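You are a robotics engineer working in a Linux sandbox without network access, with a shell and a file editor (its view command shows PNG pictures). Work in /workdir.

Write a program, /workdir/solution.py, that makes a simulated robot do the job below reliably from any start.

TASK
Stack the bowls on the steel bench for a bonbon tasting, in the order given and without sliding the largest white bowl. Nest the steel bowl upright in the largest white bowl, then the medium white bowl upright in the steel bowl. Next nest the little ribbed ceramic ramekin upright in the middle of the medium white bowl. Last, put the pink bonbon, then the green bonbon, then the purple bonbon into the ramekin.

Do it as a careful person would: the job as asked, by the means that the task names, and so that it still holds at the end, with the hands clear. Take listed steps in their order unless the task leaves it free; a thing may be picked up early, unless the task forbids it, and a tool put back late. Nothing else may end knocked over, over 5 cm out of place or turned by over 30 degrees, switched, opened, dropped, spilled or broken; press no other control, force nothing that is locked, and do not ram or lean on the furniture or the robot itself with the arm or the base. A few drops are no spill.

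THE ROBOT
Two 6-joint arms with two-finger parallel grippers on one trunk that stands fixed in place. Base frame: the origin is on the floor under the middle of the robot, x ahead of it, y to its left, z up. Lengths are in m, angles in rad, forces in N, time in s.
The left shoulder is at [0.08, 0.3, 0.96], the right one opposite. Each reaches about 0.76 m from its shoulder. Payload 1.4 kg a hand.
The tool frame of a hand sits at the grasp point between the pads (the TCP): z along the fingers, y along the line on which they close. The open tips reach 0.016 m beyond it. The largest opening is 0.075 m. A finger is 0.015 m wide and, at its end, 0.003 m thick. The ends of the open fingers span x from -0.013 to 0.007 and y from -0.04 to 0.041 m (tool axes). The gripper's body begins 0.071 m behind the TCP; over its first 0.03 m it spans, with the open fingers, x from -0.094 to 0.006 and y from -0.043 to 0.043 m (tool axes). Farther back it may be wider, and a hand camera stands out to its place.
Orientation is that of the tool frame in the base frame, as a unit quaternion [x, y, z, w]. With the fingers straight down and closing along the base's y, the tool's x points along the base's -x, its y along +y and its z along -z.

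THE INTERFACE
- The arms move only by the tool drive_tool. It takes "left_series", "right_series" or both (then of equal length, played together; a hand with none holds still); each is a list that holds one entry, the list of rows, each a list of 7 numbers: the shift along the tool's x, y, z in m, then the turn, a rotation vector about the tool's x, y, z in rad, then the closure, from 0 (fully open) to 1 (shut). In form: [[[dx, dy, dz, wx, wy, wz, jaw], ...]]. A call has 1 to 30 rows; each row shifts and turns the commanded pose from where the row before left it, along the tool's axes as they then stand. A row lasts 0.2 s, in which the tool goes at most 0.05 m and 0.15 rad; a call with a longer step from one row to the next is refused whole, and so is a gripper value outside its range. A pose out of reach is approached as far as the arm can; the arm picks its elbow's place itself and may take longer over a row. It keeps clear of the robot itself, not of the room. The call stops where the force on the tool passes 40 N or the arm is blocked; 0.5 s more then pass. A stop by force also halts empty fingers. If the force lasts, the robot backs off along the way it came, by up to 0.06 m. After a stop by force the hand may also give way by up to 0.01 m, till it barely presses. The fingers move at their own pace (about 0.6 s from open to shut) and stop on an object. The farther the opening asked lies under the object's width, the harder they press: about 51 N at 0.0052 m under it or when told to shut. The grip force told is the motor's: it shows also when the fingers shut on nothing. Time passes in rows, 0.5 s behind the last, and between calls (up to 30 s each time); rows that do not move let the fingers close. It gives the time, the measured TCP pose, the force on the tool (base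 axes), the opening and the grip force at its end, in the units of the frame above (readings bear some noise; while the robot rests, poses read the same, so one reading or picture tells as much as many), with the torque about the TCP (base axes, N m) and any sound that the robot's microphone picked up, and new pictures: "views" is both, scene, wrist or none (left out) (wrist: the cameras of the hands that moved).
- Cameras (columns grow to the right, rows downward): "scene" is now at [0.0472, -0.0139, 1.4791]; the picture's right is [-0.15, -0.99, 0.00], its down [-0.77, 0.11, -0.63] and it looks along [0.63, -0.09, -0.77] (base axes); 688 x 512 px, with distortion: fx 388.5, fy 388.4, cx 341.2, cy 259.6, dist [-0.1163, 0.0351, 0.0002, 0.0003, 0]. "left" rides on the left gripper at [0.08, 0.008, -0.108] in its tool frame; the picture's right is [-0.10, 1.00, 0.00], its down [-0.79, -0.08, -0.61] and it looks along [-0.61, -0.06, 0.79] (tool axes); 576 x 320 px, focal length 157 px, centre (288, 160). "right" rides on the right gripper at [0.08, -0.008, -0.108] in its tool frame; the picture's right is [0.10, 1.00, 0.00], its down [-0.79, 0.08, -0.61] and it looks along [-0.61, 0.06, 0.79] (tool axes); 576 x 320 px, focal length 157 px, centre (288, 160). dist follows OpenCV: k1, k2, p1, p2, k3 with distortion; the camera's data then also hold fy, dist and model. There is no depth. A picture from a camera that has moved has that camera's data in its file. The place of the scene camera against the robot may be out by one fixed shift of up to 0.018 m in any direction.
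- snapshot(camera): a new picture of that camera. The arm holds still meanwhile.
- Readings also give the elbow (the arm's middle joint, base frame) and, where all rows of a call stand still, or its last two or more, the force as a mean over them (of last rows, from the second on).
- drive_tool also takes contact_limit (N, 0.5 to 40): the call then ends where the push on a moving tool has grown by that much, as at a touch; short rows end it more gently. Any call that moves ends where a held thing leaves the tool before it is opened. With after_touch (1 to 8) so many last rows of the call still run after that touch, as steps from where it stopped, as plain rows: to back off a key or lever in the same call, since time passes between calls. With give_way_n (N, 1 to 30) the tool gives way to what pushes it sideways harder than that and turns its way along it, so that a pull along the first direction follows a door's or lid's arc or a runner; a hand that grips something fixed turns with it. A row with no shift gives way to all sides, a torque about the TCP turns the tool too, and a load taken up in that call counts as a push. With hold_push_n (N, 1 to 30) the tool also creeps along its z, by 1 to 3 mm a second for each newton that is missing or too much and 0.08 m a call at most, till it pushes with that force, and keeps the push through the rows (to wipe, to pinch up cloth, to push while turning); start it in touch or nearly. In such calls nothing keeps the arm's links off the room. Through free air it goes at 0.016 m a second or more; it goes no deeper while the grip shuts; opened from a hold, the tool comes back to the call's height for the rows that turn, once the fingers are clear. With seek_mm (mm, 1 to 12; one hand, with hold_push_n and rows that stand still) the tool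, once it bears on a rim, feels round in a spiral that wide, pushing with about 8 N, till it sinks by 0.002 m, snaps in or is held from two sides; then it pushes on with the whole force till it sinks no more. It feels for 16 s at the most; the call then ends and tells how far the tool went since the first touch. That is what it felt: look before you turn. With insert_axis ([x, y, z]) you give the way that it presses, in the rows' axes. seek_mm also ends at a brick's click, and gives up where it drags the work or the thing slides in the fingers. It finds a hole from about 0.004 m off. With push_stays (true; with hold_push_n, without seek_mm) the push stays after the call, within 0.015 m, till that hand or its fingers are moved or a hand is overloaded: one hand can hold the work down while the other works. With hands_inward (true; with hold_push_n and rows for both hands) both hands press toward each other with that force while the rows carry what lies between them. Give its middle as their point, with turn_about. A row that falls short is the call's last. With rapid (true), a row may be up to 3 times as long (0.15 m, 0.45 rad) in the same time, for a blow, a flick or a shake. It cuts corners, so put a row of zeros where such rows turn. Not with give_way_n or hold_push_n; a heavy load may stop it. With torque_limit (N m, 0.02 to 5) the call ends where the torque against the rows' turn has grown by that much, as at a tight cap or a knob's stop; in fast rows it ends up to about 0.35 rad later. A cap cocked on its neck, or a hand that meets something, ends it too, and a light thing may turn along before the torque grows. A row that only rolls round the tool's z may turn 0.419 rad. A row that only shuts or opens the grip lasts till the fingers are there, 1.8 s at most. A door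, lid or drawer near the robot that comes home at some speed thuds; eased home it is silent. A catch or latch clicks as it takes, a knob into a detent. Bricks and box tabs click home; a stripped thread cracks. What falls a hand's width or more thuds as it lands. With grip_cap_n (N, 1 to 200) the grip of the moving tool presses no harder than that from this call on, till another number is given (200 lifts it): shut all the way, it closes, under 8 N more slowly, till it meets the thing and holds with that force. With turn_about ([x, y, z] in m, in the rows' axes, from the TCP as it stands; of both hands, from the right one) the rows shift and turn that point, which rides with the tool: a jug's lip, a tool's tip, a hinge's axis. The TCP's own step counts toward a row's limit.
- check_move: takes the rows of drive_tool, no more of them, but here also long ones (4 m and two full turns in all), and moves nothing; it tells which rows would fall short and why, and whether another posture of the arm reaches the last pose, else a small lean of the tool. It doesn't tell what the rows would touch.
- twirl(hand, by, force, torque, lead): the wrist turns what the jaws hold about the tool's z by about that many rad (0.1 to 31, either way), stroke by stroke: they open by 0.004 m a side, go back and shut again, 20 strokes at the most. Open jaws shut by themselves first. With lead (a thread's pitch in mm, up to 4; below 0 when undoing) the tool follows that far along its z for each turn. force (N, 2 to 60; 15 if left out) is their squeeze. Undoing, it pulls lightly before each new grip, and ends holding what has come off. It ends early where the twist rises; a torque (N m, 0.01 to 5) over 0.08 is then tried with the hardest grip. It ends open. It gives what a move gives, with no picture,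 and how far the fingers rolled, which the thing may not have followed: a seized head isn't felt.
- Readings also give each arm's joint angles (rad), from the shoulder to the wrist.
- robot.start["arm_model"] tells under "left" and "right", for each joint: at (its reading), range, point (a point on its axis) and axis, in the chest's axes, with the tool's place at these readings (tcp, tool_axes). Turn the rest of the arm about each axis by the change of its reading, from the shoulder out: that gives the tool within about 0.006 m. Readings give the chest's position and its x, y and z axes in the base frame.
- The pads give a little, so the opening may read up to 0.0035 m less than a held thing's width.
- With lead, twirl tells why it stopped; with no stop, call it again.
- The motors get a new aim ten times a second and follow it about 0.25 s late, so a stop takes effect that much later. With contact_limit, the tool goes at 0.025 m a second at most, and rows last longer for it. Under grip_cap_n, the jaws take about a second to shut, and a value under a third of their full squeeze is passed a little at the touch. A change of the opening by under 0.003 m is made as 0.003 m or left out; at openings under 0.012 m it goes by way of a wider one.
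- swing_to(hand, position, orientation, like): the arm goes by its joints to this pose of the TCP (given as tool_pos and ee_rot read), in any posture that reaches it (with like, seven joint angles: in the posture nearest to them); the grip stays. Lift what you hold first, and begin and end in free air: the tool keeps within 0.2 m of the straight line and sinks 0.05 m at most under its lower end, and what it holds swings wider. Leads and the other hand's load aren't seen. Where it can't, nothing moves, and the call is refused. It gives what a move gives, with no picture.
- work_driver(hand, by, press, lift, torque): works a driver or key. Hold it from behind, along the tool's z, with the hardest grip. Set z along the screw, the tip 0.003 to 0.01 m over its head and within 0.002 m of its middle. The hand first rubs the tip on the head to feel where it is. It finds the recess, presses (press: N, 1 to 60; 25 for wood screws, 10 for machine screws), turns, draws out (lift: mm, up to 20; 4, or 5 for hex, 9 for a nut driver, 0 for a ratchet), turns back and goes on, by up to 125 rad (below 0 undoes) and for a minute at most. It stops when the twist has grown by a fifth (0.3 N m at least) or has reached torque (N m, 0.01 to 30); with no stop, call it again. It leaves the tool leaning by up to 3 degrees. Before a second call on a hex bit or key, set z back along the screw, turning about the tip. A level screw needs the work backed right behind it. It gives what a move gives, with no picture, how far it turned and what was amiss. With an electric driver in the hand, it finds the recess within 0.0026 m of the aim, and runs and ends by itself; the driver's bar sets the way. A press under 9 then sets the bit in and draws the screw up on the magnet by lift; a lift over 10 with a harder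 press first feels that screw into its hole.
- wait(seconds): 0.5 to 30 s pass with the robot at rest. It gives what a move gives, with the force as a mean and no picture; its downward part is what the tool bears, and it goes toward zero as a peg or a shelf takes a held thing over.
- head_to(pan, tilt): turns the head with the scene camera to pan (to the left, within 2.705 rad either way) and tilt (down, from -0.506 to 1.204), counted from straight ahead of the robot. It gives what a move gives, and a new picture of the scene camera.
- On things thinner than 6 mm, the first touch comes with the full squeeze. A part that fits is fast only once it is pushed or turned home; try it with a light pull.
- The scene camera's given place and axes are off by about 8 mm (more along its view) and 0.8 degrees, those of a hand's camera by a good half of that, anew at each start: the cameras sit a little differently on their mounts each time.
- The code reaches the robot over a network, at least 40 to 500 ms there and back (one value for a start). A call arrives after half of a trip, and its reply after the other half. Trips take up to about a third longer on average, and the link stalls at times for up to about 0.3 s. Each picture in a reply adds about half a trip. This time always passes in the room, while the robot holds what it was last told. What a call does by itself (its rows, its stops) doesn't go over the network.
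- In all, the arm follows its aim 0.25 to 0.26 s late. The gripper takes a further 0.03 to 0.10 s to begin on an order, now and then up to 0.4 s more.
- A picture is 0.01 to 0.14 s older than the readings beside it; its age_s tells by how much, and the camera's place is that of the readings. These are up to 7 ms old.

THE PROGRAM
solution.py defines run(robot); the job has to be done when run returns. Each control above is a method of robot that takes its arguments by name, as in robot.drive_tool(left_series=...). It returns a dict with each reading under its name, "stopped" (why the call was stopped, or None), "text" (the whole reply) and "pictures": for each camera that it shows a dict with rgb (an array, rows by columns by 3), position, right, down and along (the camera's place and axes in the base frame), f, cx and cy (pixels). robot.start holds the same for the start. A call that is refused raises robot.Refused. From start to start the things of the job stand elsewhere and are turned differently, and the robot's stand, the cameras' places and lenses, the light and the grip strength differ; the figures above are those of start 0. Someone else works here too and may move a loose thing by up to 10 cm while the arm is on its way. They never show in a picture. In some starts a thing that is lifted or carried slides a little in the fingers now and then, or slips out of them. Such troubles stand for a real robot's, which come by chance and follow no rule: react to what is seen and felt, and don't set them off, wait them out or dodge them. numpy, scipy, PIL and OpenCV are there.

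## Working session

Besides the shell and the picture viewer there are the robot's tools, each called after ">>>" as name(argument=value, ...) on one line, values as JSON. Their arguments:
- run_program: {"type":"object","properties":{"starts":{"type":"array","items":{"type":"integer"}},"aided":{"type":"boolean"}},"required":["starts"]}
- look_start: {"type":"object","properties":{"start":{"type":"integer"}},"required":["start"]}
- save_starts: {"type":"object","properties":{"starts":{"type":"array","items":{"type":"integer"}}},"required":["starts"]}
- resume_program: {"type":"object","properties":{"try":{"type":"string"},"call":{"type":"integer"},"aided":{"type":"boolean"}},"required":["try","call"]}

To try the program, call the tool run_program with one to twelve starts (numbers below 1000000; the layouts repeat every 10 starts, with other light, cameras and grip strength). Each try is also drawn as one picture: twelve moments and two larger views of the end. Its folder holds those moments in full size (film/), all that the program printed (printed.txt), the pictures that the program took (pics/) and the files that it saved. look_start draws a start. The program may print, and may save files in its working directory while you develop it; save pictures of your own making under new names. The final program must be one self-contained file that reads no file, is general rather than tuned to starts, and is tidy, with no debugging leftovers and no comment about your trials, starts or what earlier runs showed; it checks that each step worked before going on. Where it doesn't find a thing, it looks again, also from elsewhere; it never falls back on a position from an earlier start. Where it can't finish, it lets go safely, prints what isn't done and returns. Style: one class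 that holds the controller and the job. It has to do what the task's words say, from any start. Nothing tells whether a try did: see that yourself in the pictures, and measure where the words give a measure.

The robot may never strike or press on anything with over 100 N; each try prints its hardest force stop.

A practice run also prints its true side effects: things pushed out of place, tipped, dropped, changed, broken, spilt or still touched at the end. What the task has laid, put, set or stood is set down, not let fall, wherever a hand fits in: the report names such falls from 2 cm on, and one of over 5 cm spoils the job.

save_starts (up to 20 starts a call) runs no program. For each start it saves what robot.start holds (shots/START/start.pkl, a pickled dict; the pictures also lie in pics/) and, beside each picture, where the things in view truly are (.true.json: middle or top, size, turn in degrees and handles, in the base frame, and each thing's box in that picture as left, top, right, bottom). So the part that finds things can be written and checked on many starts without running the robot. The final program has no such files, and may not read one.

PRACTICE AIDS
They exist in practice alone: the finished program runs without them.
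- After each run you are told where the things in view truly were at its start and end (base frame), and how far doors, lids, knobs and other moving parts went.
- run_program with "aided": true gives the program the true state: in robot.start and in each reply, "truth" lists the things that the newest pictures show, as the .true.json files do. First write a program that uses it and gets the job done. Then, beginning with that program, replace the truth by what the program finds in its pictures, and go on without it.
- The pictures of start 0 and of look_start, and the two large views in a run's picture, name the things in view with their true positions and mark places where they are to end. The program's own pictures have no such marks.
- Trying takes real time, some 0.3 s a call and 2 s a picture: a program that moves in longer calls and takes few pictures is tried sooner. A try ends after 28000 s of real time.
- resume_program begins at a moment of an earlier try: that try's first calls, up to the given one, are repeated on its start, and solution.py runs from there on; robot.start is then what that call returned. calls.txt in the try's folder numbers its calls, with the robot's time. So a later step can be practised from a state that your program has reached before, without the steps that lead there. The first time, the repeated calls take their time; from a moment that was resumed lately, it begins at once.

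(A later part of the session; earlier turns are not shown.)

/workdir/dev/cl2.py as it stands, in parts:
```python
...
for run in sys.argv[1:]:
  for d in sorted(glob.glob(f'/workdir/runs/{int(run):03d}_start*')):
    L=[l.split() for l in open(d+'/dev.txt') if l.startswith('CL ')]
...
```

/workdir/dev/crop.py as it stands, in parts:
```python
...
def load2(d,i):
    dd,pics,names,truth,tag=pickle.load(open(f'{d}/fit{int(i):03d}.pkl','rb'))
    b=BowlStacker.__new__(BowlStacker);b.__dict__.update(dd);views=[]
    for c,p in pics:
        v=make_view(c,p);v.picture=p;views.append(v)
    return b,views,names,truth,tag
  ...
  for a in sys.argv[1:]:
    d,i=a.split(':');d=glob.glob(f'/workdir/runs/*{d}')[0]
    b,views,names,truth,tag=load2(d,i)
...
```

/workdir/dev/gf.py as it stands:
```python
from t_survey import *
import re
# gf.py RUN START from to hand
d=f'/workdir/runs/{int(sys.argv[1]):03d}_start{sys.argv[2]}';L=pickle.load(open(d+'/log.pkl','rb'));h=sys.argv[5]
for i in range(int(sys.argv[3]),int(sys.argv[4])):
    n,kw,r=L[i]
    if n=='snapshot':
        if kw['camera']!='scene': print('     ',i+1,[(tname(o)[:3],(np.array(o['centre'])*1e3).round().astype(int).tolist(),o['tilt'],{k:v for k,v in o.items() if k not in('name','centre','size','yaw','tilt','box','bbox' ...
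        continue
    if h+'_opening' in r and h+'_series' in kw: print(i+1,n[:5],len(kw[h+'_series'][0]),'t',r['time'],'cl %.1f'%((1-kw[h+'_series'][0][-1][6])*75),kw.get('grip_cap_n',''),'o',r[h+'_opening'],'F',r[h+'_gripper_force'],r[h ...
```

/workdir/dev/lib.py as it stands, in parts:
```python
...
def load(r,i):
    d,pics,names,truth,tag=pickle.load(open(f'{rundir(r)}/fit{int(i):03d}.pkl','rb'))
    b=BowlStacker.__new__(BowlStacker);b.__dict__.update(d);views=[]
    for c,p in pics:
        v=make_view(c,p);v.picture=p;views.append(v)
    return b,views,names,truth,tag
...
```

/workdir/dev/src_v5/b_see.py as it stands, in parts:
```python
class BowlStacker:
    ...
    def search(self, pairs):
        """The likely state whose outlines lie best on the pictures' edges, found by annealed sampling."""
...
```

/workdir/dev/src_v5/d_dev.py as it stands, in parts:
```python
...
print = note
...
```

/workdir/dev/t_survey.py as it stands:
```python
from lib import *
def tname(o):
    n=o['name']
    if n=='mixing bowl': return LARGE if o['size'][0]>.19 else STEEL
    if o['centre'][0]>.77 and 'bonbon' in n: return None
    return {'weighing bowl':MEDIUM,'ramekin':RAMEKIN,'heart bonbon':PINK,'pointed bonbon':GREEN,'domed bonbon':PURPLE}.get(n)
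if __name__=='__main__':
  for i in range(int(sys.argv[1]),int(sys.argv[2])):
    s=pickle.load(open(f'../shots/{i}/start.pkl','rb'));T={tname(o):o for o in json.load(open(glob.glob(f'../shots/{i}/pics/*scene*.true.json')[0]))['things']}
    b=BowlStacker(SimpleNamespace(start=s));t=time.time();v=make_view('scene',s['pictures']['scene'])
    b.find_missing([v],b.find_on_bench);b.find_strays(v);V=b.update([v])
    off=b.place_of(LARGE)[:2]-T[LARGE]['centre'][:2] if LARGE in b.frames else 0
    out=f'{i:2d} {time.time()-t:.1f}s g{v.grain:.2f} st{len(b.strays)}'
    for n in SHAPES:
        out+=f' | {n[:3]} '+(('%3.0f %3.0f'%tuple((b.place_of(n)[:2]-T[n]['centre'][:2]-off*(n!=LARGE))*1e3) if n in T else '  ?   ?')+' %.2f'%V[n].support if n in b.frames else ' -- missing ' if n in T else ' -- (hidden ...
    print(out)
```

View /tmp/a.png

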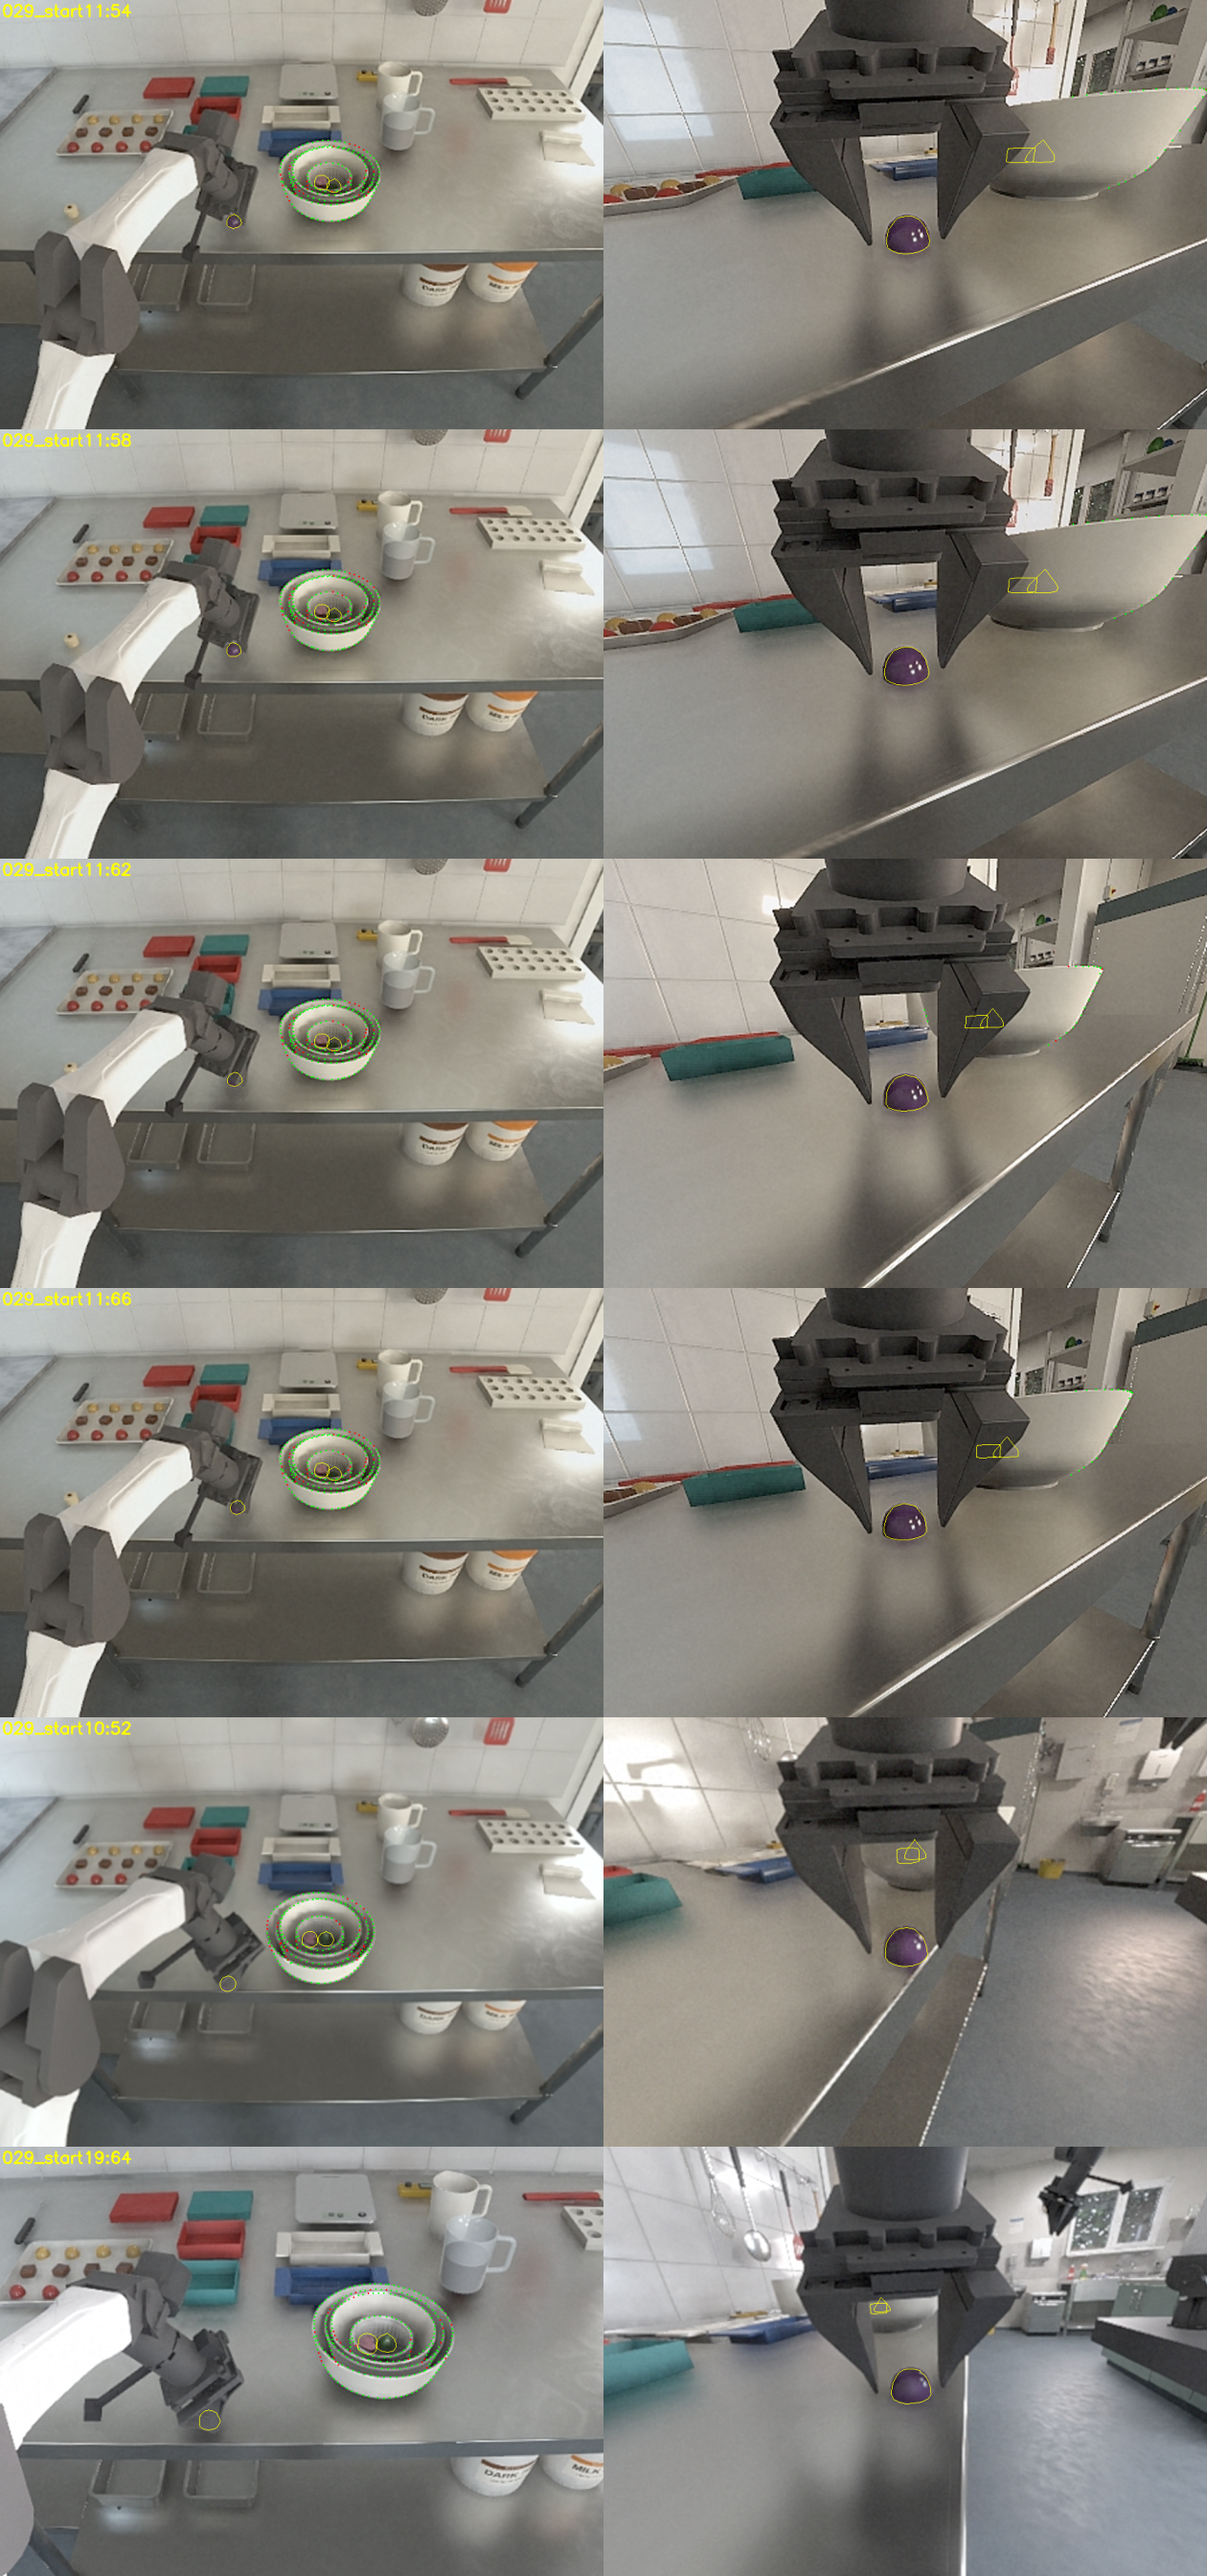

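```bash
cd /workdir/dev; cat crop.py; cat > zoom.py <<'EOF'
from crop import *
# zoom.py RUN:FIT ... the fingertips in the hand view, enlarged
tiles=[]
for a in sys.argv[1:]:
    d,i=a.split(':');d=glob.glob(f'/workdir/runs/*{d}')[0]
    dd,pics,names,truth,tag=pickle.load(open(f'{d}/fit{int(i):03d}.pkl','rb'))
    im=pics[-1][1]['rgb'][175:265,233:343]
    im=cv2.resize((255*(im/255)**.6).astype(np.uint8)[...,::-1],None,fx=4,fy=4,interpolation=cv2.INTER_CUBIC)
    cv2.putText(im,a,(3,20),0,.6,(0,255,255),2);tiles.append(im)
while len(tiles)%3: tiles.append(tiles[0]*0)
cv2.imwrite('/tmp/a.png',np.vstack([np.hstack(tiles[k:k+3]) for k in range(0,len(tiles),3)]))
EOF
python zoom.py 029_start11:54 029_start11:58 029_start11:62 029_start11:66 029_start11:87 029_start11:91 029_start10:52 029_start19:64 029_start15:73
```

```text
from lib import *
# crop.py RUNDIR-substring FIT...  : magnified crops round the stack
def load2(d,i):
    dd,pics,names,truth,tag=pickle.load(open(f'{d}/fit{int(i):03d}.pkl','rb'))
    b=BowlStacker.__new__(BowlStacker);b.__dict__.update(dd);views=[]
    for c,p in pics:
        v=make_view(c,p);v.picture=p;views.append(v)
    return b,views,names,truth,tag
if __name__=='__main__':
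  rows=[]
  for a in sys.argv[1:]:
    d,i=a.split(':');d=glob.glob(f'/workdir/runs/*{d}')[0]
    b,views,names,truth,tag=load2(d,i)
    row=[]
    for v in views:
        k=6 if v.camera=='scene' else 3
        im=draw(b,v,[n for n in names if n in b.frames and n in BONBONS],k)
        c=b.project(v,LARGE,np.array([[0,0,.05]]),b.state)[0]*k
        im=cv2.copyMakeBorder(im,400,400,400,400,0);x,y=(np.clip(c,0,v.size*k)+400).astype(int)
        im=im[y-180:y+180,x-210:x+210]
        row.append(im if v.camera=='scene' else im[::-1,::-1])
    rows+=row
  rows+=[rows[0]*0]*(-len(rows)%4)
  cv2.imwrite('/tmp/a.png',np.vstack([np.hstack(rows[i:i+4]) for i in range(0,len(rows),4)]))
```

View /tmp/a.png

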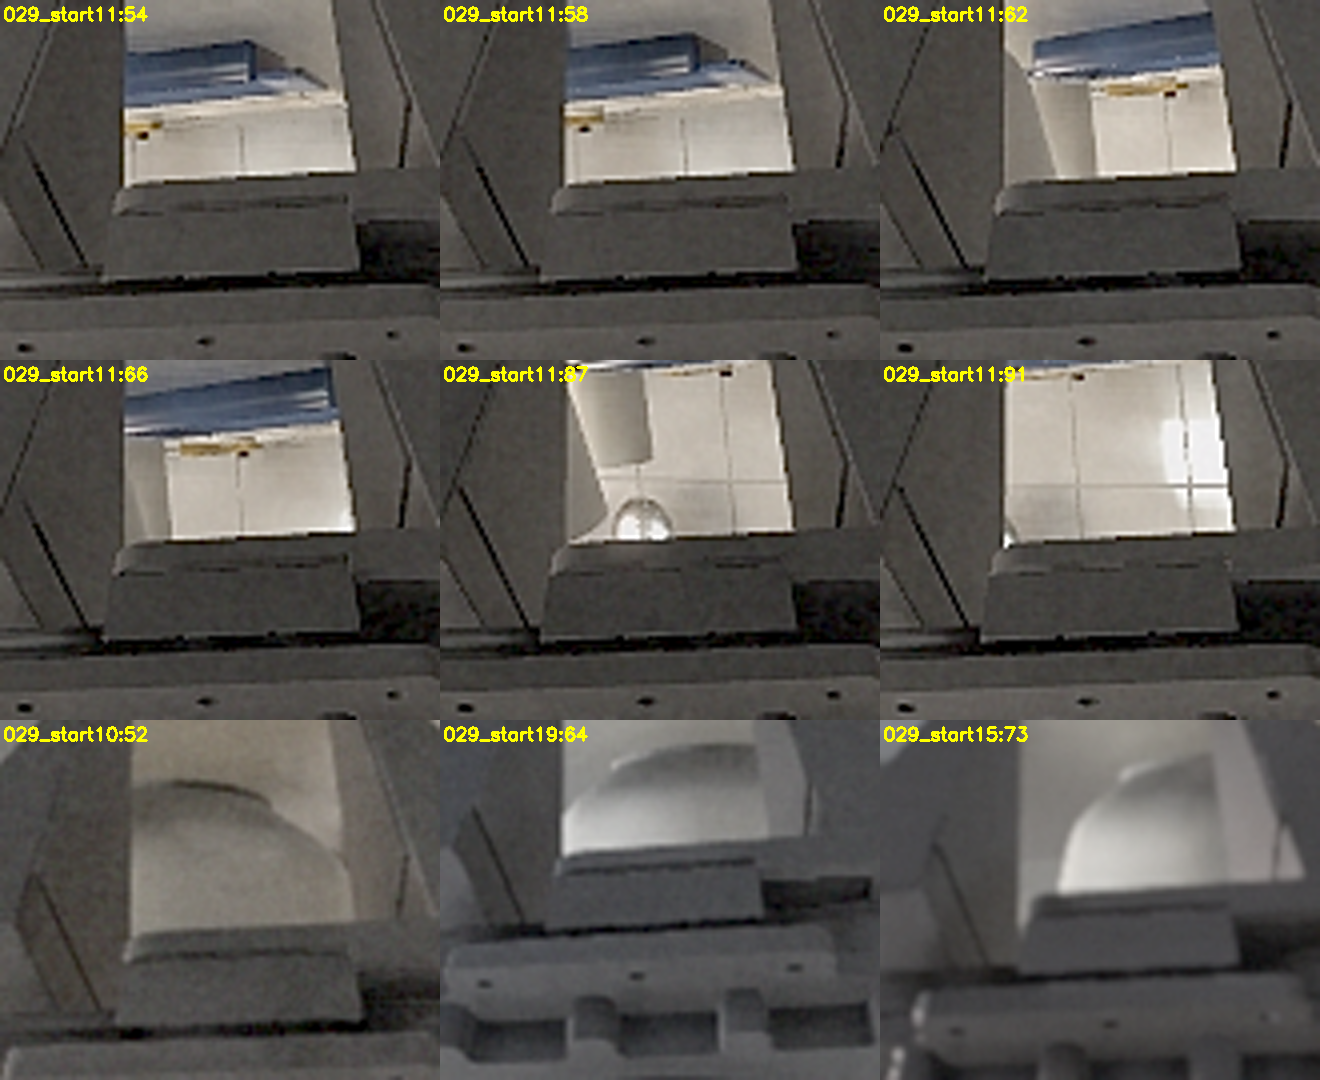

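```bash
cd /workdir/dev; sed -i 's/im=pics\[-1\]\[1\]\[.rgb.\]\[175:265,233:343\]/im=pics[-1][1]["rgb"][::-1,::-1][178:258,233:343]/' zoom.py; python zoom.py 029_start11:54 029_start11:58 029_start11:62 029_start11:66 029_start11:87 029_start11:91 029_start10:52 029_start19:64 029_start15:73
```

```text
(no output)
```

View /tmp/a.png

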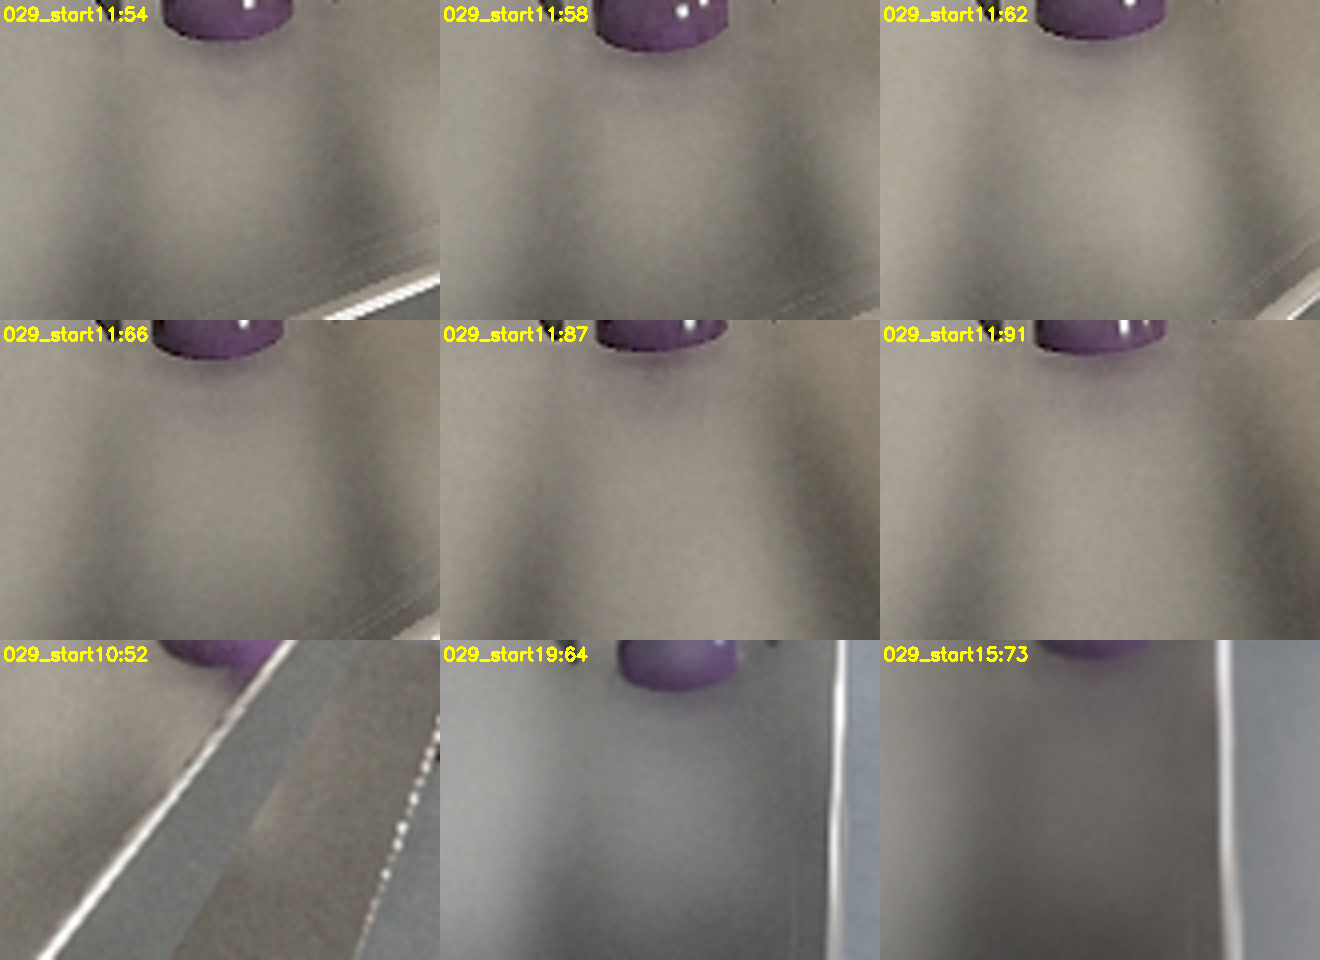

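```bash
cd /workdir/dev; sed -i 's/\[178:258,233:343\]/[130:205,233:343]/' zoom.py; python zoom.py 029_start11:54 029_start11:58 029_start11:62 029_start11:66 029_start11:87 029_start11:91 029_start10:52 029_start19:64 029_start15:73
```

```text
(no output)
```

View /tmp/a.png

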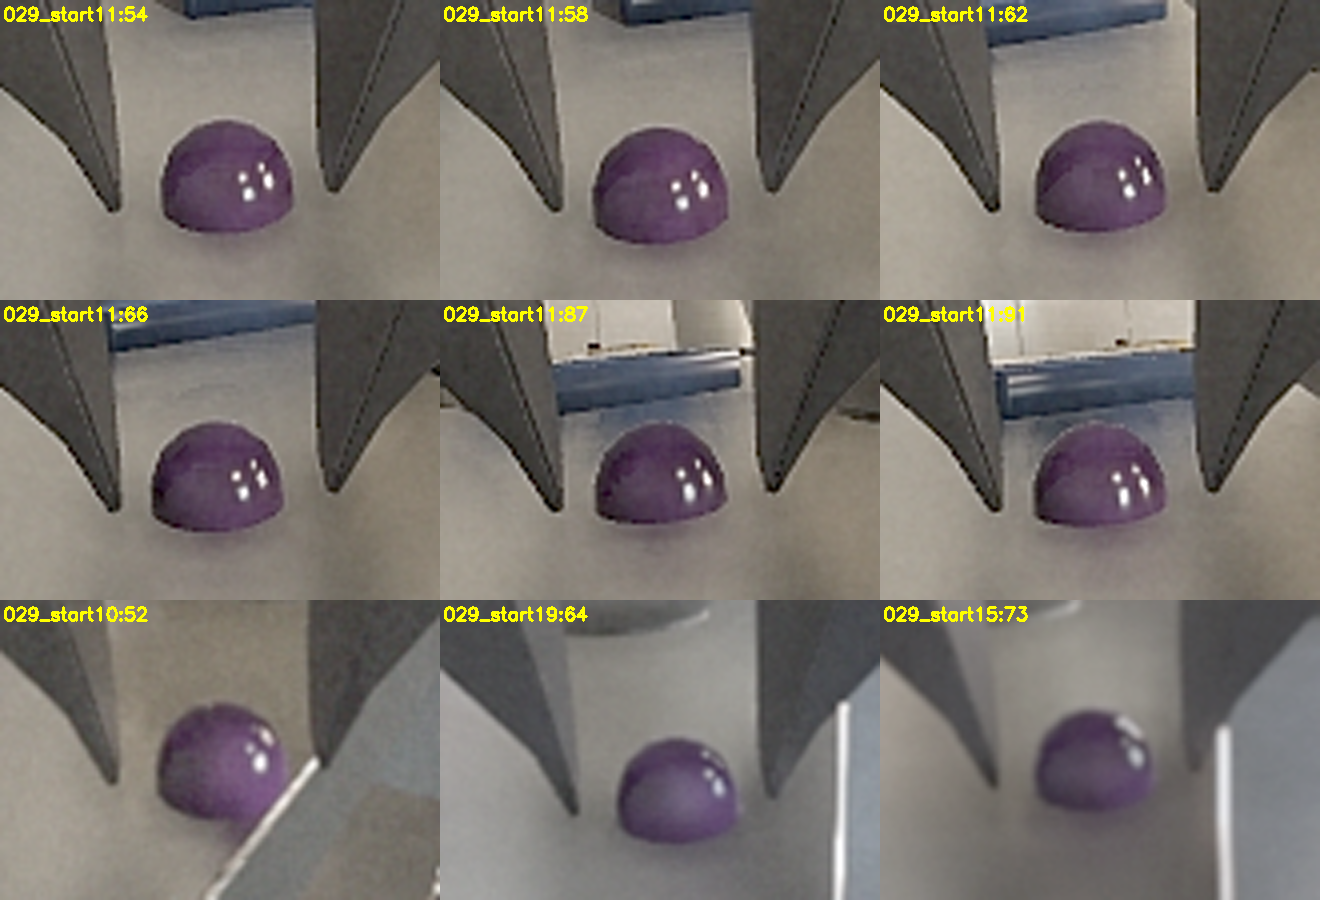

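```bash
cd /workdir/dev; python gf.py 29 11 305 320 left | cut -c1-150; echo; python gf.py 29 11 338 352 left | cut -c1-150; echo;  python gf.py 29 11 446 466 left | cut -c1-150; sed -n '210,217p' /workdir/runs/029_start11/dev.txt | grep move | cut -c1-200
```

```text
306 drive 4 t 389.0 cl 46.0  o 0.0462 F 0.1 [0.6222, 0.1306, 0.9317] [0.7, -0.4, 2.1] 
307 drive 2 t 390.1 cl 46.0  o 0.0462 F 0.0 [0.6228, 0.13, 0.9302] [11.0, -3.3, 2.8] 
308 drive 3 t 391.3 cl 46.0  o 0.0461 F 0.1 [0.6226, 0.1299, 0.9213] [5.9, -1.2, 5.0] 
309 drive 2 t 392.2 cl 46.0  o 0.0462 F 0.0 [0.6211, 0.1304, 0.9211] [-13.5, 5.7, -3.1] 
      311 [('pin', [702, -48, 936], 0, {'foot_top_z': [0.929, 0.944]}), ('gre', [688, -70, 939], 108, {'foot_top_z': [0.916, 0.962]}), ('pur', [627, 1
312 drive 1 t 394.5 cl 31.0 2 o 0.0312 F 0.1 [0.6211, 0.1307, 0.9213] [-7.7, 2.2, -1.6] 
313 drive 1 t 396.4 cl 35.8  o 0.0362 F 0.1 [0.6215, 0.1315, 0.9222] [0.7, -0.1, -0.3] 
314 drive 1 t 397.3 cl 29.8 2 o 0.0292 F 0.2 [0.6217, 0.1321, 0.9224] [6.0, -1.9, 1.6] 
315 drive 1 t 398.9 cl 33.9  o 0.0342 F 0.1 [0.6215, 0.1316, 0.9221] [-0.3, 0.1, -0.5] 
316 drive 1 t 399.9 cl 27.9 2 o 0.0274 F 1.3 [0.6216, 0.1317, 0.9222] [0.1, 1.0, -0.3] 
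317 drive 1 t 400.8 cl 32.4  o 0.0324 F 0.1 [0.6216, 0.1317, 0.9222] [-0.4, 0.4, -0.2] 
318 drive 1 t 401.8 cl 26.4 2 o 0.0256 F 1.0 [0.6219, 0.1316, 0.9229] [0.0, -0.5, 0.5] 
319 drive 1 t 402.8 cl 30.5  o 0.0306 F 0.1 [0.622, 0.1316, 0.9229] [4.6, -1.2, 1.4] 
320 drive 2 t 403.7 cl 30.5  o 0.0306 F 0.0 [0.6222, 0.1332, 0.9231] [-5.8, 1.7, -2.4] 

339 drive 2 t 437.8 cl 46.0  o 0.0456 F 0.0 [0.6266, 0.1285, 0.9322] [-8.3, 2.9, -2.4] 
340 drive 3 t 439.0 cl 46.0  o 0.0456 F 0.1 [0.6275, 0.1293, 0.9211] [-8.8, 2.8, 1.1] 
341 drive 2 t 439.9 cl 46.0  o 0.0456 F 0.2 [0.6277, 0.1298, 0.9214] [-3.5, 1.3, 0.9] 
      343 [('pin', [702, -48, 936], 0, {'foot_top_z': [0.929, 0.944]}), ('gre', [688, -70, 939], 108, {'foot_top_z': [0.916, 0.962]}), ('pur', [629, 1
344 drive 1 t 442.1 cl 31.0 2 o 0.0307 F 0.1 [0.6275, 0.1293, 0.9213] [-4.4, 1.0, -0.5] 
345 drive 1 t 443.4 cl 35.3  o 0.0358 F 0.0 [0.6278, 0.1288, 0.9216] [3.3, -1.2, 2.0] 
346 drive 1 t 444.4 cl 29.3 2 o 0.029 F 1.9 [0.6281, 0.1284, 0.9216] [7.3, -2.5, 3.2] 
347 drive 1 t 445.8 cl 34.1  o 0.034 F 0.0 [0.6276, 0.1285, 0.9232] [-6.8, 1.9, -0.9] 
348 drive 1 t 446.8 cl 28.1 2 o 0.0271 F 0.3 [0.6279, 0.1286, 0.9236] [-6.4, 2.2, -1.7] 
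349 drive 1 t 448.2 cl 31.8  o 0.0322 F 0.0 [0.6279, 0.1281, 0.9238] [-0.4, -0.2, 0.4] 
350 drive 1 t 449.1 cl 25.8 2 o 0.0254 F 1.8 [0.6281, 0.1279, 0.924] [0.6, 0.6, 0.2] 
351 drive 1 t 449.9 cl 30.5  o 0.0304 F 0.1 [0.628, 0.1282, 0.922] [6.5, -1.6, 2.9] 
352 drive 2 t 450.9 cl 30.5  o 0.0304 F 0.1 [0.6282, 0.1294, 0.9217] [7.0, -2.9, 3.6] 

447 drive 2 t 585.9 cl 46.0  o 0.0458 F 0.0 [0.6385, 0.1207, 0.9308] [-5.6, 1.7, -1.9] 
448 drive 3 t 587.0 cl 46.0  o 0.0458 F 0.1 [0.6402, 0.1198, 0.9214] [-5.4, 2.1, 0.9] 
449 drive 2 t 588.0 cl 46.0  o 0.0458 F 0.1 [0.6403, 0.1198, 0.9217] [4.0, -1.2, 2.0] 
      451 [('pin', [702, -48, 936], 0, {'foot_top_z': [0.929, 0.944]}), ('gre', [688, -70, 939], 108, {'foot_top_z': [0.916, 0.962]}), ('pur', [640, 1
452 drive 1 t 590.2 cl 31.0 2 o 0.0308 F 0.1 [0.6393, 0.1201, 0.9214] [-3.3, 1.0, 0.7] 
453 drive 1 t 591.4 cl 35.4  o 0.0358 F 0.0 [0.6397, 0.1202, 0.9221] [4.5, -1.1, 1.0] 
454 drive 1 t 592.2 cl 29.4 2 o 0.0298 F 0.0 [0.6396, 0.1194, 0.9219] [8.6, -1.5, 3.5] 
455 drive 1 t 593.6 cl 34.4  o 0.0348 F 0.1 [0.6392, 0.1201, 0.9223] [1.9, -0.9, 0.1] 
456 drive 1 t 594.5 cl 28.4 2 o 0.0278 F 0.0 [0.6394, 0.1202, 0.9224] [-0.6, -0.6, -0.4] 
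457 drive 1 t 595.3 cl 32.4  o 0.0328 F 0.1 [0.6394, 0.1202, 0.9224] [-0.6, 0.3, -0.1] 
458 drive 1 t 596.2 cl 26.4 2 o 0.0262 F 1.8 [0.6396, 0.1201, 0.9225] [0.1, 0.1, 0.4] 
459 drive 1 t 597.2 cl 31.3  o 0.0312 F 0.0 [0.6396, 0.1201, 0.9223] [3.4, -0.8, 1.0] 
460 drive 1 t 598.4 cl 25.3 2 o 0.0246 F 2.0 [0.6407, 0.1197, 0.9228] [0.4, -0.5, 0.0] 
461 drive 1 t 599.3 cl 29.8  o 0.0296 F 0.0 [0.6403, 0.12, 0.9257] [-5.6, 2.4, -1.8] 
462 drive 1 t 600.3 cl 23.8 2 o 0.0227 F 0.2 [0.6404, 0.1201, 0.9258] [0.2, 0.1, 0.9] 
463 drive 1 t 601.1 cl 27.4  o 0.0277 F 0.1 [0.6404, 0.1202, 0.9258] [0.0, -0.4, 1.0] 
464 drive 1 t 602.0 cl 21.4 2 o 0.0212 F 3.5 [0.6405, 0.1201, 0.9258] [0.0, 0.6, 0.8] 
465 drive 3 t 603.2 cl 21.4  o 0.0206 F 0.1 [0.6391, 0.121, 0.9419] [0.4, 0.4, -1.5] 
466 drive 2 t 604.1 cl 21.4  o 0.0206 F 0.1 [0.6412, 0.1194, 0.942] [3.8, -1.4, 0.0] 
[297   375s]     jaws l 46.0 -> 46.2 F 0.0 moved [-0.0  0.0 -0.4]
[299   383s]     move l to [610.5 144.7 985.6] miss [ 1.1  2.1 -2.6] 0.4deg lean 4 calls 2 bias [ 1 -6 -3  8 -2  4]
[303   387s]     move l to [616.8 143.1 946.1] miss [1.3 0.8 0.7] 0.3deg lean 2 calls 2 bias [ 2 -9  2  6 -6  6]
[307   390s]     move l to [621.6 141.5 922.5] miss [0.5 0.5 1.2] 0.2deg lean 1 calls 2 bias [  4 -10  10   0  -5   8]
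[308   391s]     move l to [621.6 141.5 911.5] miss [0.2 0.4 3.3] 0.3deg lean 0 calls 1 bias [ 4 -8 13 -2 -5  7]
[309   392s]     ease, moved [-1.5  0.5 -0.2] bias [ 3.8 -0.4 16.1  9.2 -5.4  8.0]
```

```bash
cd /workdir/dev; cat > pin.py <<'EOF'
import re,glob,sys
# pin.py RUN...: each first and later take of a bonbon: hand, pitch, place at closing, outcome
rows=[]
for run in sys.argv[1:]:
  for d in sorted(glob.glob(f'/workdir/runs/{int(run):03d}_start*')):
    cur=None
    for l in open(d+'/dev.txt'):
        if m:=re.search(r'TAKE (.)\S+ (pin|gre|pur).* pitch (\d+)',l): cur=dict(s=d.split('/')[-1].replace('_start',':'),h=m[1],n=m[2],p=int(m[3]),j='',miss='')
        elif 'TAKE' in l: cur=None
        elif cur:
            if m:=re.search(r'CLOSED IN along (\S+) side (\S+) up (\S+)',l): cur['at']=m.groups();cur['in']=1
            elif (m:=re.search(r'move . to .* miss \[.* (\S+?) *\]',l)) and 'in' not in cur: cur['miss']=m[1]
            elif (m:=re.search(r'jaws . (\S+) -> (\S+) F (\S+) moved \[.* (\S+?) *\]',l)) and 'in' in cur: cur['j']+=f' {m[1]}>{m[2]}/{m[3]}'+(f'^{m[4]}' if abs(float(m[4]))>0.7 else '')
            elif m:=re.search(r'PINCHED (\S+)',l): cur['ok']=m[1][0];rows.append(cur);cur=None
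for r in sorted(rows,key=lambda r:(r['n'],r['h'],r['p'])): print(r['n'],r['h'],r['p'],r['s'],'miss',r['miss'],'at',*r['at'],r['ok'],r['j'])
EOF
python pin.py 29 | grep -v "^pin"
```

```text
gre l 40 029:13 miss 3 at -1.0 0.4 0.1 T  27.9>28.8/1.4 27.6>28.3/3.6
gre l 44 029:10 miss 1 at -0.3 0.9 0.1 T  29.4>28.9/1.7 28.0>28.6/2.4
gre l 44 029:11 miss 9 at -0.8 0.6 -1.2 T  31.0>37.1/2.1 28.4>28.2/3.2
gre l 44 029:15 miss 6 at -0.8 -0.0 -0.9 T  28.4>28.2/4.6
gre l 44 029:18 miss 3 at -0.1 0.4 -2.4 F 
gre l 44 029:18 miss 7 at -1.5 -0.3 -3.1 F 
gre l 44 029:18 miss 6 at -1.1 0.5 -2.8 T  24.4>22.5/4.5
gre l 44 029:19 miss 2 at -0.6 0.1 0.0 T  28.2>28.7/0.9 27.6>28.1/2.0 27.3>27.5/4.0
gre l 48 029:16 miss 2 at 0.5 1.9 -1.9 T  27.4>26.2/5.9
gre l 48 029:17 miss 0 at -1.2 1.4 -0.2 T  27.5>27.8/1.3 26.8>27.4/2.9
gre r 44 029:15 miss -1 at 0.9 -1.9 -0.1 F 
gre r 44 029:15 miss 3 at -0.2 -1.4 -1.2 T  27.8>27.9/2.6
gre r 48 029:11 miss 1 at 0.8 -1.1 -0.7 T  28.1>26.5/4.9
gre r 48 029:12 miss -4 at 1.3 0.4 -0.4 T  29.7>28.6/2.3
gre r 48 029:14 miss 1 at 0.5 -1.7 1.0 T  27.8>28.5/1.2 27.4>28.1/2.9
gre r 48 029:18 miss 4 at 1.7 -0.4 -1.3 T  27.3>27.9/1.9 27.0>27.3/3.0
gre r 48 029:19 miss -2 at -0.9 -1.7 -1.9 T  28.6>28.1/1.3 27.1>27.5/1.8 26.6>27.0/3.7
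pur l 24 029:10 miss 0 at 0.9 0.5 0.8 T  28.3>27.3/3.4
pur l 28 029:16 miss 5 at 0.5 2.4 -1.0 T  28.3>27.7/1.7 26.8>26.6/4.6
pur l 32 029:11 miss 7 at -0.9 0.9 -1.0 F  27.9>27.4/1.3 26.4>25.6/1.0
pur l 32 029:11 miss 9 at 0.4 -0.1 -1.5 F  29.3>29.0/1.9 25.8>25.4/1.8
pur l 32 029:12 miss -1 at -0.9 0.7 -1.2 F  26.8>27.4/1.8
pur l 32 029:12 miss -3 at 1.2 1.2 -0.6 T  27.1>25.9/6.1
pur l 32 029:15 miss 8 at 0.5 0.2 -0.1 T  27.5>27.9/1.5 26.9>27.2/2.7
pur l 32 029:18 miss 3 at -1.1 -0.2 -0.7 F  28.3>26.4/1.6
pur l 32 029:18 miss 3 at 0.6 0.9 -0.7 T  26.6>26.4/2.6^0.8
pur l 32 029:19 miss -2 at -1.1 1.1 2.4 T  27.1>27.8/1.8 26.8>27.3/3.0
pur l 36 029:11 miss 8 at -0.8 0.4 -0.3 F  25.3>25.9/1.0
pur l 36 029:11 miss 6 at -1.4 -0.7 -1.2 F  22.2>22.8/1.4
pur l 36 029:11 miss -1 at 2.3 0.1 -1.3 T  26.4>26.2/1.8 25.3>24.6/2.0 21.4>21.2/3.5
pur l 36 029:11 miss 3 at 0.4 -0.1 -1.7 F  25.4>24.7/1.1^1.1 19.4>19.0/1.2
pur l 40 029:11 miss -1 at -1.8 -0.4 -2.3 F  23.6>23.2/1.2
pur l 44 029:11 miss 2 at 1.2 -0.3 -1.9 F 
pur l 44 029:11 miss -5 at 1.0 -0.3 -2.4 T  28.4>28.0/1.6 27.1>26.5/1.7^1.3 25.6>25.8/1.9^2.4 24.9>24.2/2.5
pur r 32 029:19 miss 0 at 0.9 1.3 -0.5 T  29.6>29.3/1.4 28.3>27.5/2.4
pur r 36 029:12 miss -3 at -0.3 1.2 -0.6 T  27.5>27.5/4.4^-0.8
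pur r 36 029:15 miss 4 at 1.3 -1.6 -0.5 T  27.9>28.6/1.2 27.5>27.9/2.4
pur r 40 029:13 miss 3 at 0.3 -1.7 -0.7 T  28.2>26.0/6.2^1.8
pur r 40 029:18 miss 9 at 1.9 0.3 -0.4 T  27.2>27.6/1.3 26.6>27.0/2.6
pur r 44 029:11 miss -1 at 1.9 -0.7 1.1 T  27.3>27.8/1.0 26.7>27.4/2.3
pur r 44 029:13 miss -1 at 0.7 -2.2 0.5 T  27.2>27.8/1.4 26.8>27.2/2.6
pur r 48 029:14 miss -1 at 0.6 -1.1 -1.8 F 
pur r 48 029:14 miss 2 at 0.2 1.7 0.9 F 
pur r 48 029:14 miss -5 at 0.8 0.5 -1.4 F 
pur r 48 029:14 miss -3 at 0.7 0.7 -1.5 T  29.3>27.1/1.4^0.9 26.1>27.6/1.5 25.8>27.8/2.6 25.5>24.4/3.1^2.7
pur r 48 029:17 miss -1 at -1.2 -1.0 -0.3 T  27.6>27.5/1.9 26.6>26.4/5.6
```

```bash
cd /workdir/dev; cat > zr.py <<'EOF'
import pickle,glob,sys,re
import numpy as np
# zr.py RUN: height of the hand over each ladder
for d in sorted(glob.glob(f'/workdir/runs/{int(sys.argv[1]):03d}_start*')):
    L=pickle.load(open(d+'/log.pkl','rb'))
    for l in open(d+'/dev.txt'):
        if m:=re.search(r'TAKE (\S+) (...).* pitch (\d+)',l): h,n,p=m.groups()
        elif m:=re.search(r'\[ *(\d+) .*CLOSED IN',l): a=int(m[1])
        elif (m:=re.search(r'\[ *(\d+) .*PINCHED (.)',l)) and n in sys.argv[2]:
            b=int(m[1]);z0=L[a-3][2][h+'_tool_pos'][2];z1=L[a-4][2][h+'_tool_pos'][2]
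            print(d[-2:],n,h[0],p,m[2],'%.1f |'%((z1-z0)*1e3),' '.join('%.1f'%((r[h+'_tool_pos'][2]-z0)*1e3)+('(%.0f/%.1f)'%(r[h+'_opening']*1e3,r[h+'_gripper_force']) if r[h+'_gripper_force']>.6 else '') for _,kw,r in L[a:b])[:150])
EOF
python zr.py 29 pur,gre
```

```text
10 gre l 44 T -0.3 | -0.1 0.0 -0.5(29/1.7) -0.4 -0.4(29/2.4)
10 pur l 24 T -0.4 | -0.2 0.1 0.1(27/3.4)
11 gre l 44 T -0.3 | 0.0(37/2.1) 1.2 1.3 1.3 1.3 1.3(28/3.2)
11 gre r 48 T 1.8 | 0.0 -0.2 0.0 -0.3 -0.1(26/4.9)
11 pur l 32 F 0.2 | 0.2 1.1 1.3 1.0 1.1(27/1.3) 1.1 1.8(26/1.0) 1.8
11 pur l 32 F -0.3 | -0.1 0.2 0.2(29/1.9) 1.8 2.2 2.4 2.6(25/1.8) 0.6
11 pur l 36 F 0.6 | -0.4 -0.4 -0.4 -0.3 -0.4 -0.3 0.0 -0.1 -0.3(26/1.0) -0.2 0.2(25/0.8) -0.5 -0.3(24/0.8) -0.4
11 pur l 36 F 1.1 | -0.2 0.2 0.4 0.5 0.7 0.7 1.6 1.8 1.7 1.8 1.8 1.8 1.8(23/1.4) 1.8 2.6 0.6
11 pur l 36 T -0.3 | -0.3 0.4 0.2 0.6 0.7 0.7 0.8(26/1.8) 0.6 1.1(25/2.0) 4.0 4.1 4.1 4.1(21/3.5)
11 pur l 36 F 0.5 | -0.1 0.0 -0.1 0.3 0.4 0.4 0.4 0.3 1.4(25/1.1) 1.2 1.8 1.8 2.3 2.3 2.7(19/1.2) 2.4 3.0 3.0
11 pur l 40 F 0.9 | -0.7 -0.3 -0.3 0.0 0.0 0.0 0.0 0.0 0.0 0.1 0.2(23/1.2) 0.2 0.3 -0.2 2.1 2.1 2.5 2.6 2.8 3.2
11 pur l 44 F 0.0 | -0.8 0.6 0.3 0.3 0.3 0.3 0.4 0.4 0.6 0.6 1.0 0.1 0.7 0.0 1.9 1.8 1.7 1.7 1.7 1.7
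11 pur l 44 T 0.1 | 0.0 0.7 0.8(28/1.6) 0.8 2.2(26/1.7) 1.3 3.7(26/1.9) 3.9 4.1(24/2.5)
11 pur r 44 T 0.5 | 0.0 0.0 0.2 0.1 0.1(28/1.0) 0.1 0.0(27/2.3)
12 gre r 48 T 0.6 | 0.5 -0.1 0.0(29/2.3)
12 pur l 32 F 0.6 | -0.1 0.0(36/0.8) -0.1(30/0.7) 0.1 0.1 -0.2 0.1 0.1 -0.1(27/1.8) 0.3 1.7 1.2
12 pur l 32 T 0.7 | 0.4 0.3 0.2(30/0.7) 0.3 0.1 0.3 0.8(26/6.1)
12 pur r 36 T -0.4 | -1.0 -1.0 0.3 0.3 0.3 0.3 -0.5(28/4.4)
13 gre l 40 T -0.2 | -0.1 0.1 0.0(30/0.7) 0.2 0.2 0.2 0.1(29/1.4) 0.2 0.1(28/3.6)
13 pur r 40 T -0.3 | -0.5 -0.3 -0.1 -0.8 -0.7 -0.5 1.3(26/6.2)
13 pur r 44 T 1.1 | -0.3 -0.5 0.1 -0.6 -0.1 0.1 -0.8 -0.2 -0.6(28/1.4) -0.4 -0.7(27/2.6)
14 gre r 48 T 0.0 | 0.0 0.1 0.1 0.1 0.4 0.4 0.4(28/1.2) 0.4 0.5(28/2.9)
14 pur r 48 F 0.0 | 0.2 -0.2 -0.2 -0.1 0.0 -0.1 -0.2 -0.1
14 pur r 48 F 1.9 | -2.7 -2.6 -2.2 -2.2 -2.2 -2.1 -1.5 -1.5
14 pur r 48 F 0.0 | -0.1 0.0 -0.1 0.0 0.2 0.0 0.5 0.0
14 pur r 48 T -0.2 | 0.2 -0.2 0.7(27/1.4) -0.2 -0.1(28/1.5) 0.0 0.2(28/2.6) 0.9(28/1.9) 0.9 3.6(24/3.1)
15 gre l 44 T -0.3 | 0.0 -0.1 -0.1(30/0.7) -0.2 -0.1(28/4.6)
15 gre r 44 F -0.1 | -0.1 -0.1 -0.4 -0.1 0.2 0.1 0.1 0.1
15 gre r 44 T 0.0 | -0.3 -0.2 -0.2 -0.1 0.0 -0.1 -0.1(28/2.6)
15 pur l 32 T 0.4 | 0.1 0.3 0.2 0.1 0.1 0.0 0.0(28/1.5) 0.2 -0.3(27/2.7)
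15 pur r 36 T -0.3 | 0.2 0.0 0.0 0.1 0.0 0.1 0.1(29/1.2) 0.1 0.1(28/2.4)
16 gre l 48 T -0.2 | 0.1(31/0.8) -0.1 0.1 0.1 0.2 0.2 0.3(26/5.9)
16 pur l 28 T 0.0 | -0.4 -0.3 -0.3 -0.1 -0.1(28/1.7) -0.1 0.1(27/4.6)
17 gre l 48 T -0.2 | 0.0 0.0 0.1 0.2 0.1(29/0.7) 0.1 0.1(28/1.3) 0.1 0.1(27/2.9)
17 pur r 48 T 0.6 | -0.7 -0.1 -0.3 0.0 0.1(28/1.9) 0.1 0.1(26/5.6)
18 gre l 44 F -0.3 | 0.1 -0.1 -0.1 -0.1 0.7 0.5 0.5 0.5
18 gre l 44 F -0.1 | 0.1 0.0 0.1 -0.1 -0.1 0.1 0.2 0.2 0.2 0.2
18 gre l 44 T 0.1 | 0.0 0.0 -0.1 -0.3 -0.2 -0.2 -0.1 0.2 0.5 0.0 0.6(22/4.5)
18 gre r 48 T 0.2 | -0.2 -0.2 -0.3 -0.2 0.0 -0.3 -0.3(28/1.9) -0.4 -0.1(27/3.0)
18 pur l 32 F 0.1 | -0.1 -0.1 -0.1 0.0 0.5(26/1.6) 0.4
18 pur l 32 T 0.5 | -0.3 0.4 0.7 0.6 0.5 0.5 1.3(26/2.6)
18 pur r 40 T 0.2 | -0.1 -0.2 -0.2 0.2 0.1 0.1 0.3 0.0 0.0(28/1.3) 0.0 -0.1(27/2.6)
19 gre l 44 T -0.3 | -0.1 0.3 0.2 0.3 0.2(29/0.9) 0.2 0.3(28/2.0) 0.2 0.2(28/4.0)
19 gre r 48 T 0.1 | -0.1 -0.1 0.0(28/1.3) 0.0 -0.1(28/1.8) 0.0 0.0(27/3.7)
19 pur l 32 T -0.4 | -0.2 -0.3 -0.3 -0.2 0.3 0.2 0.2(28/1.8) 0.1 0.1(27/3.0)
19 pur r 32 T 0.3 | -0.1 0.1 0.2(29/1.4) 0.2 0.8(28/2.4)
```

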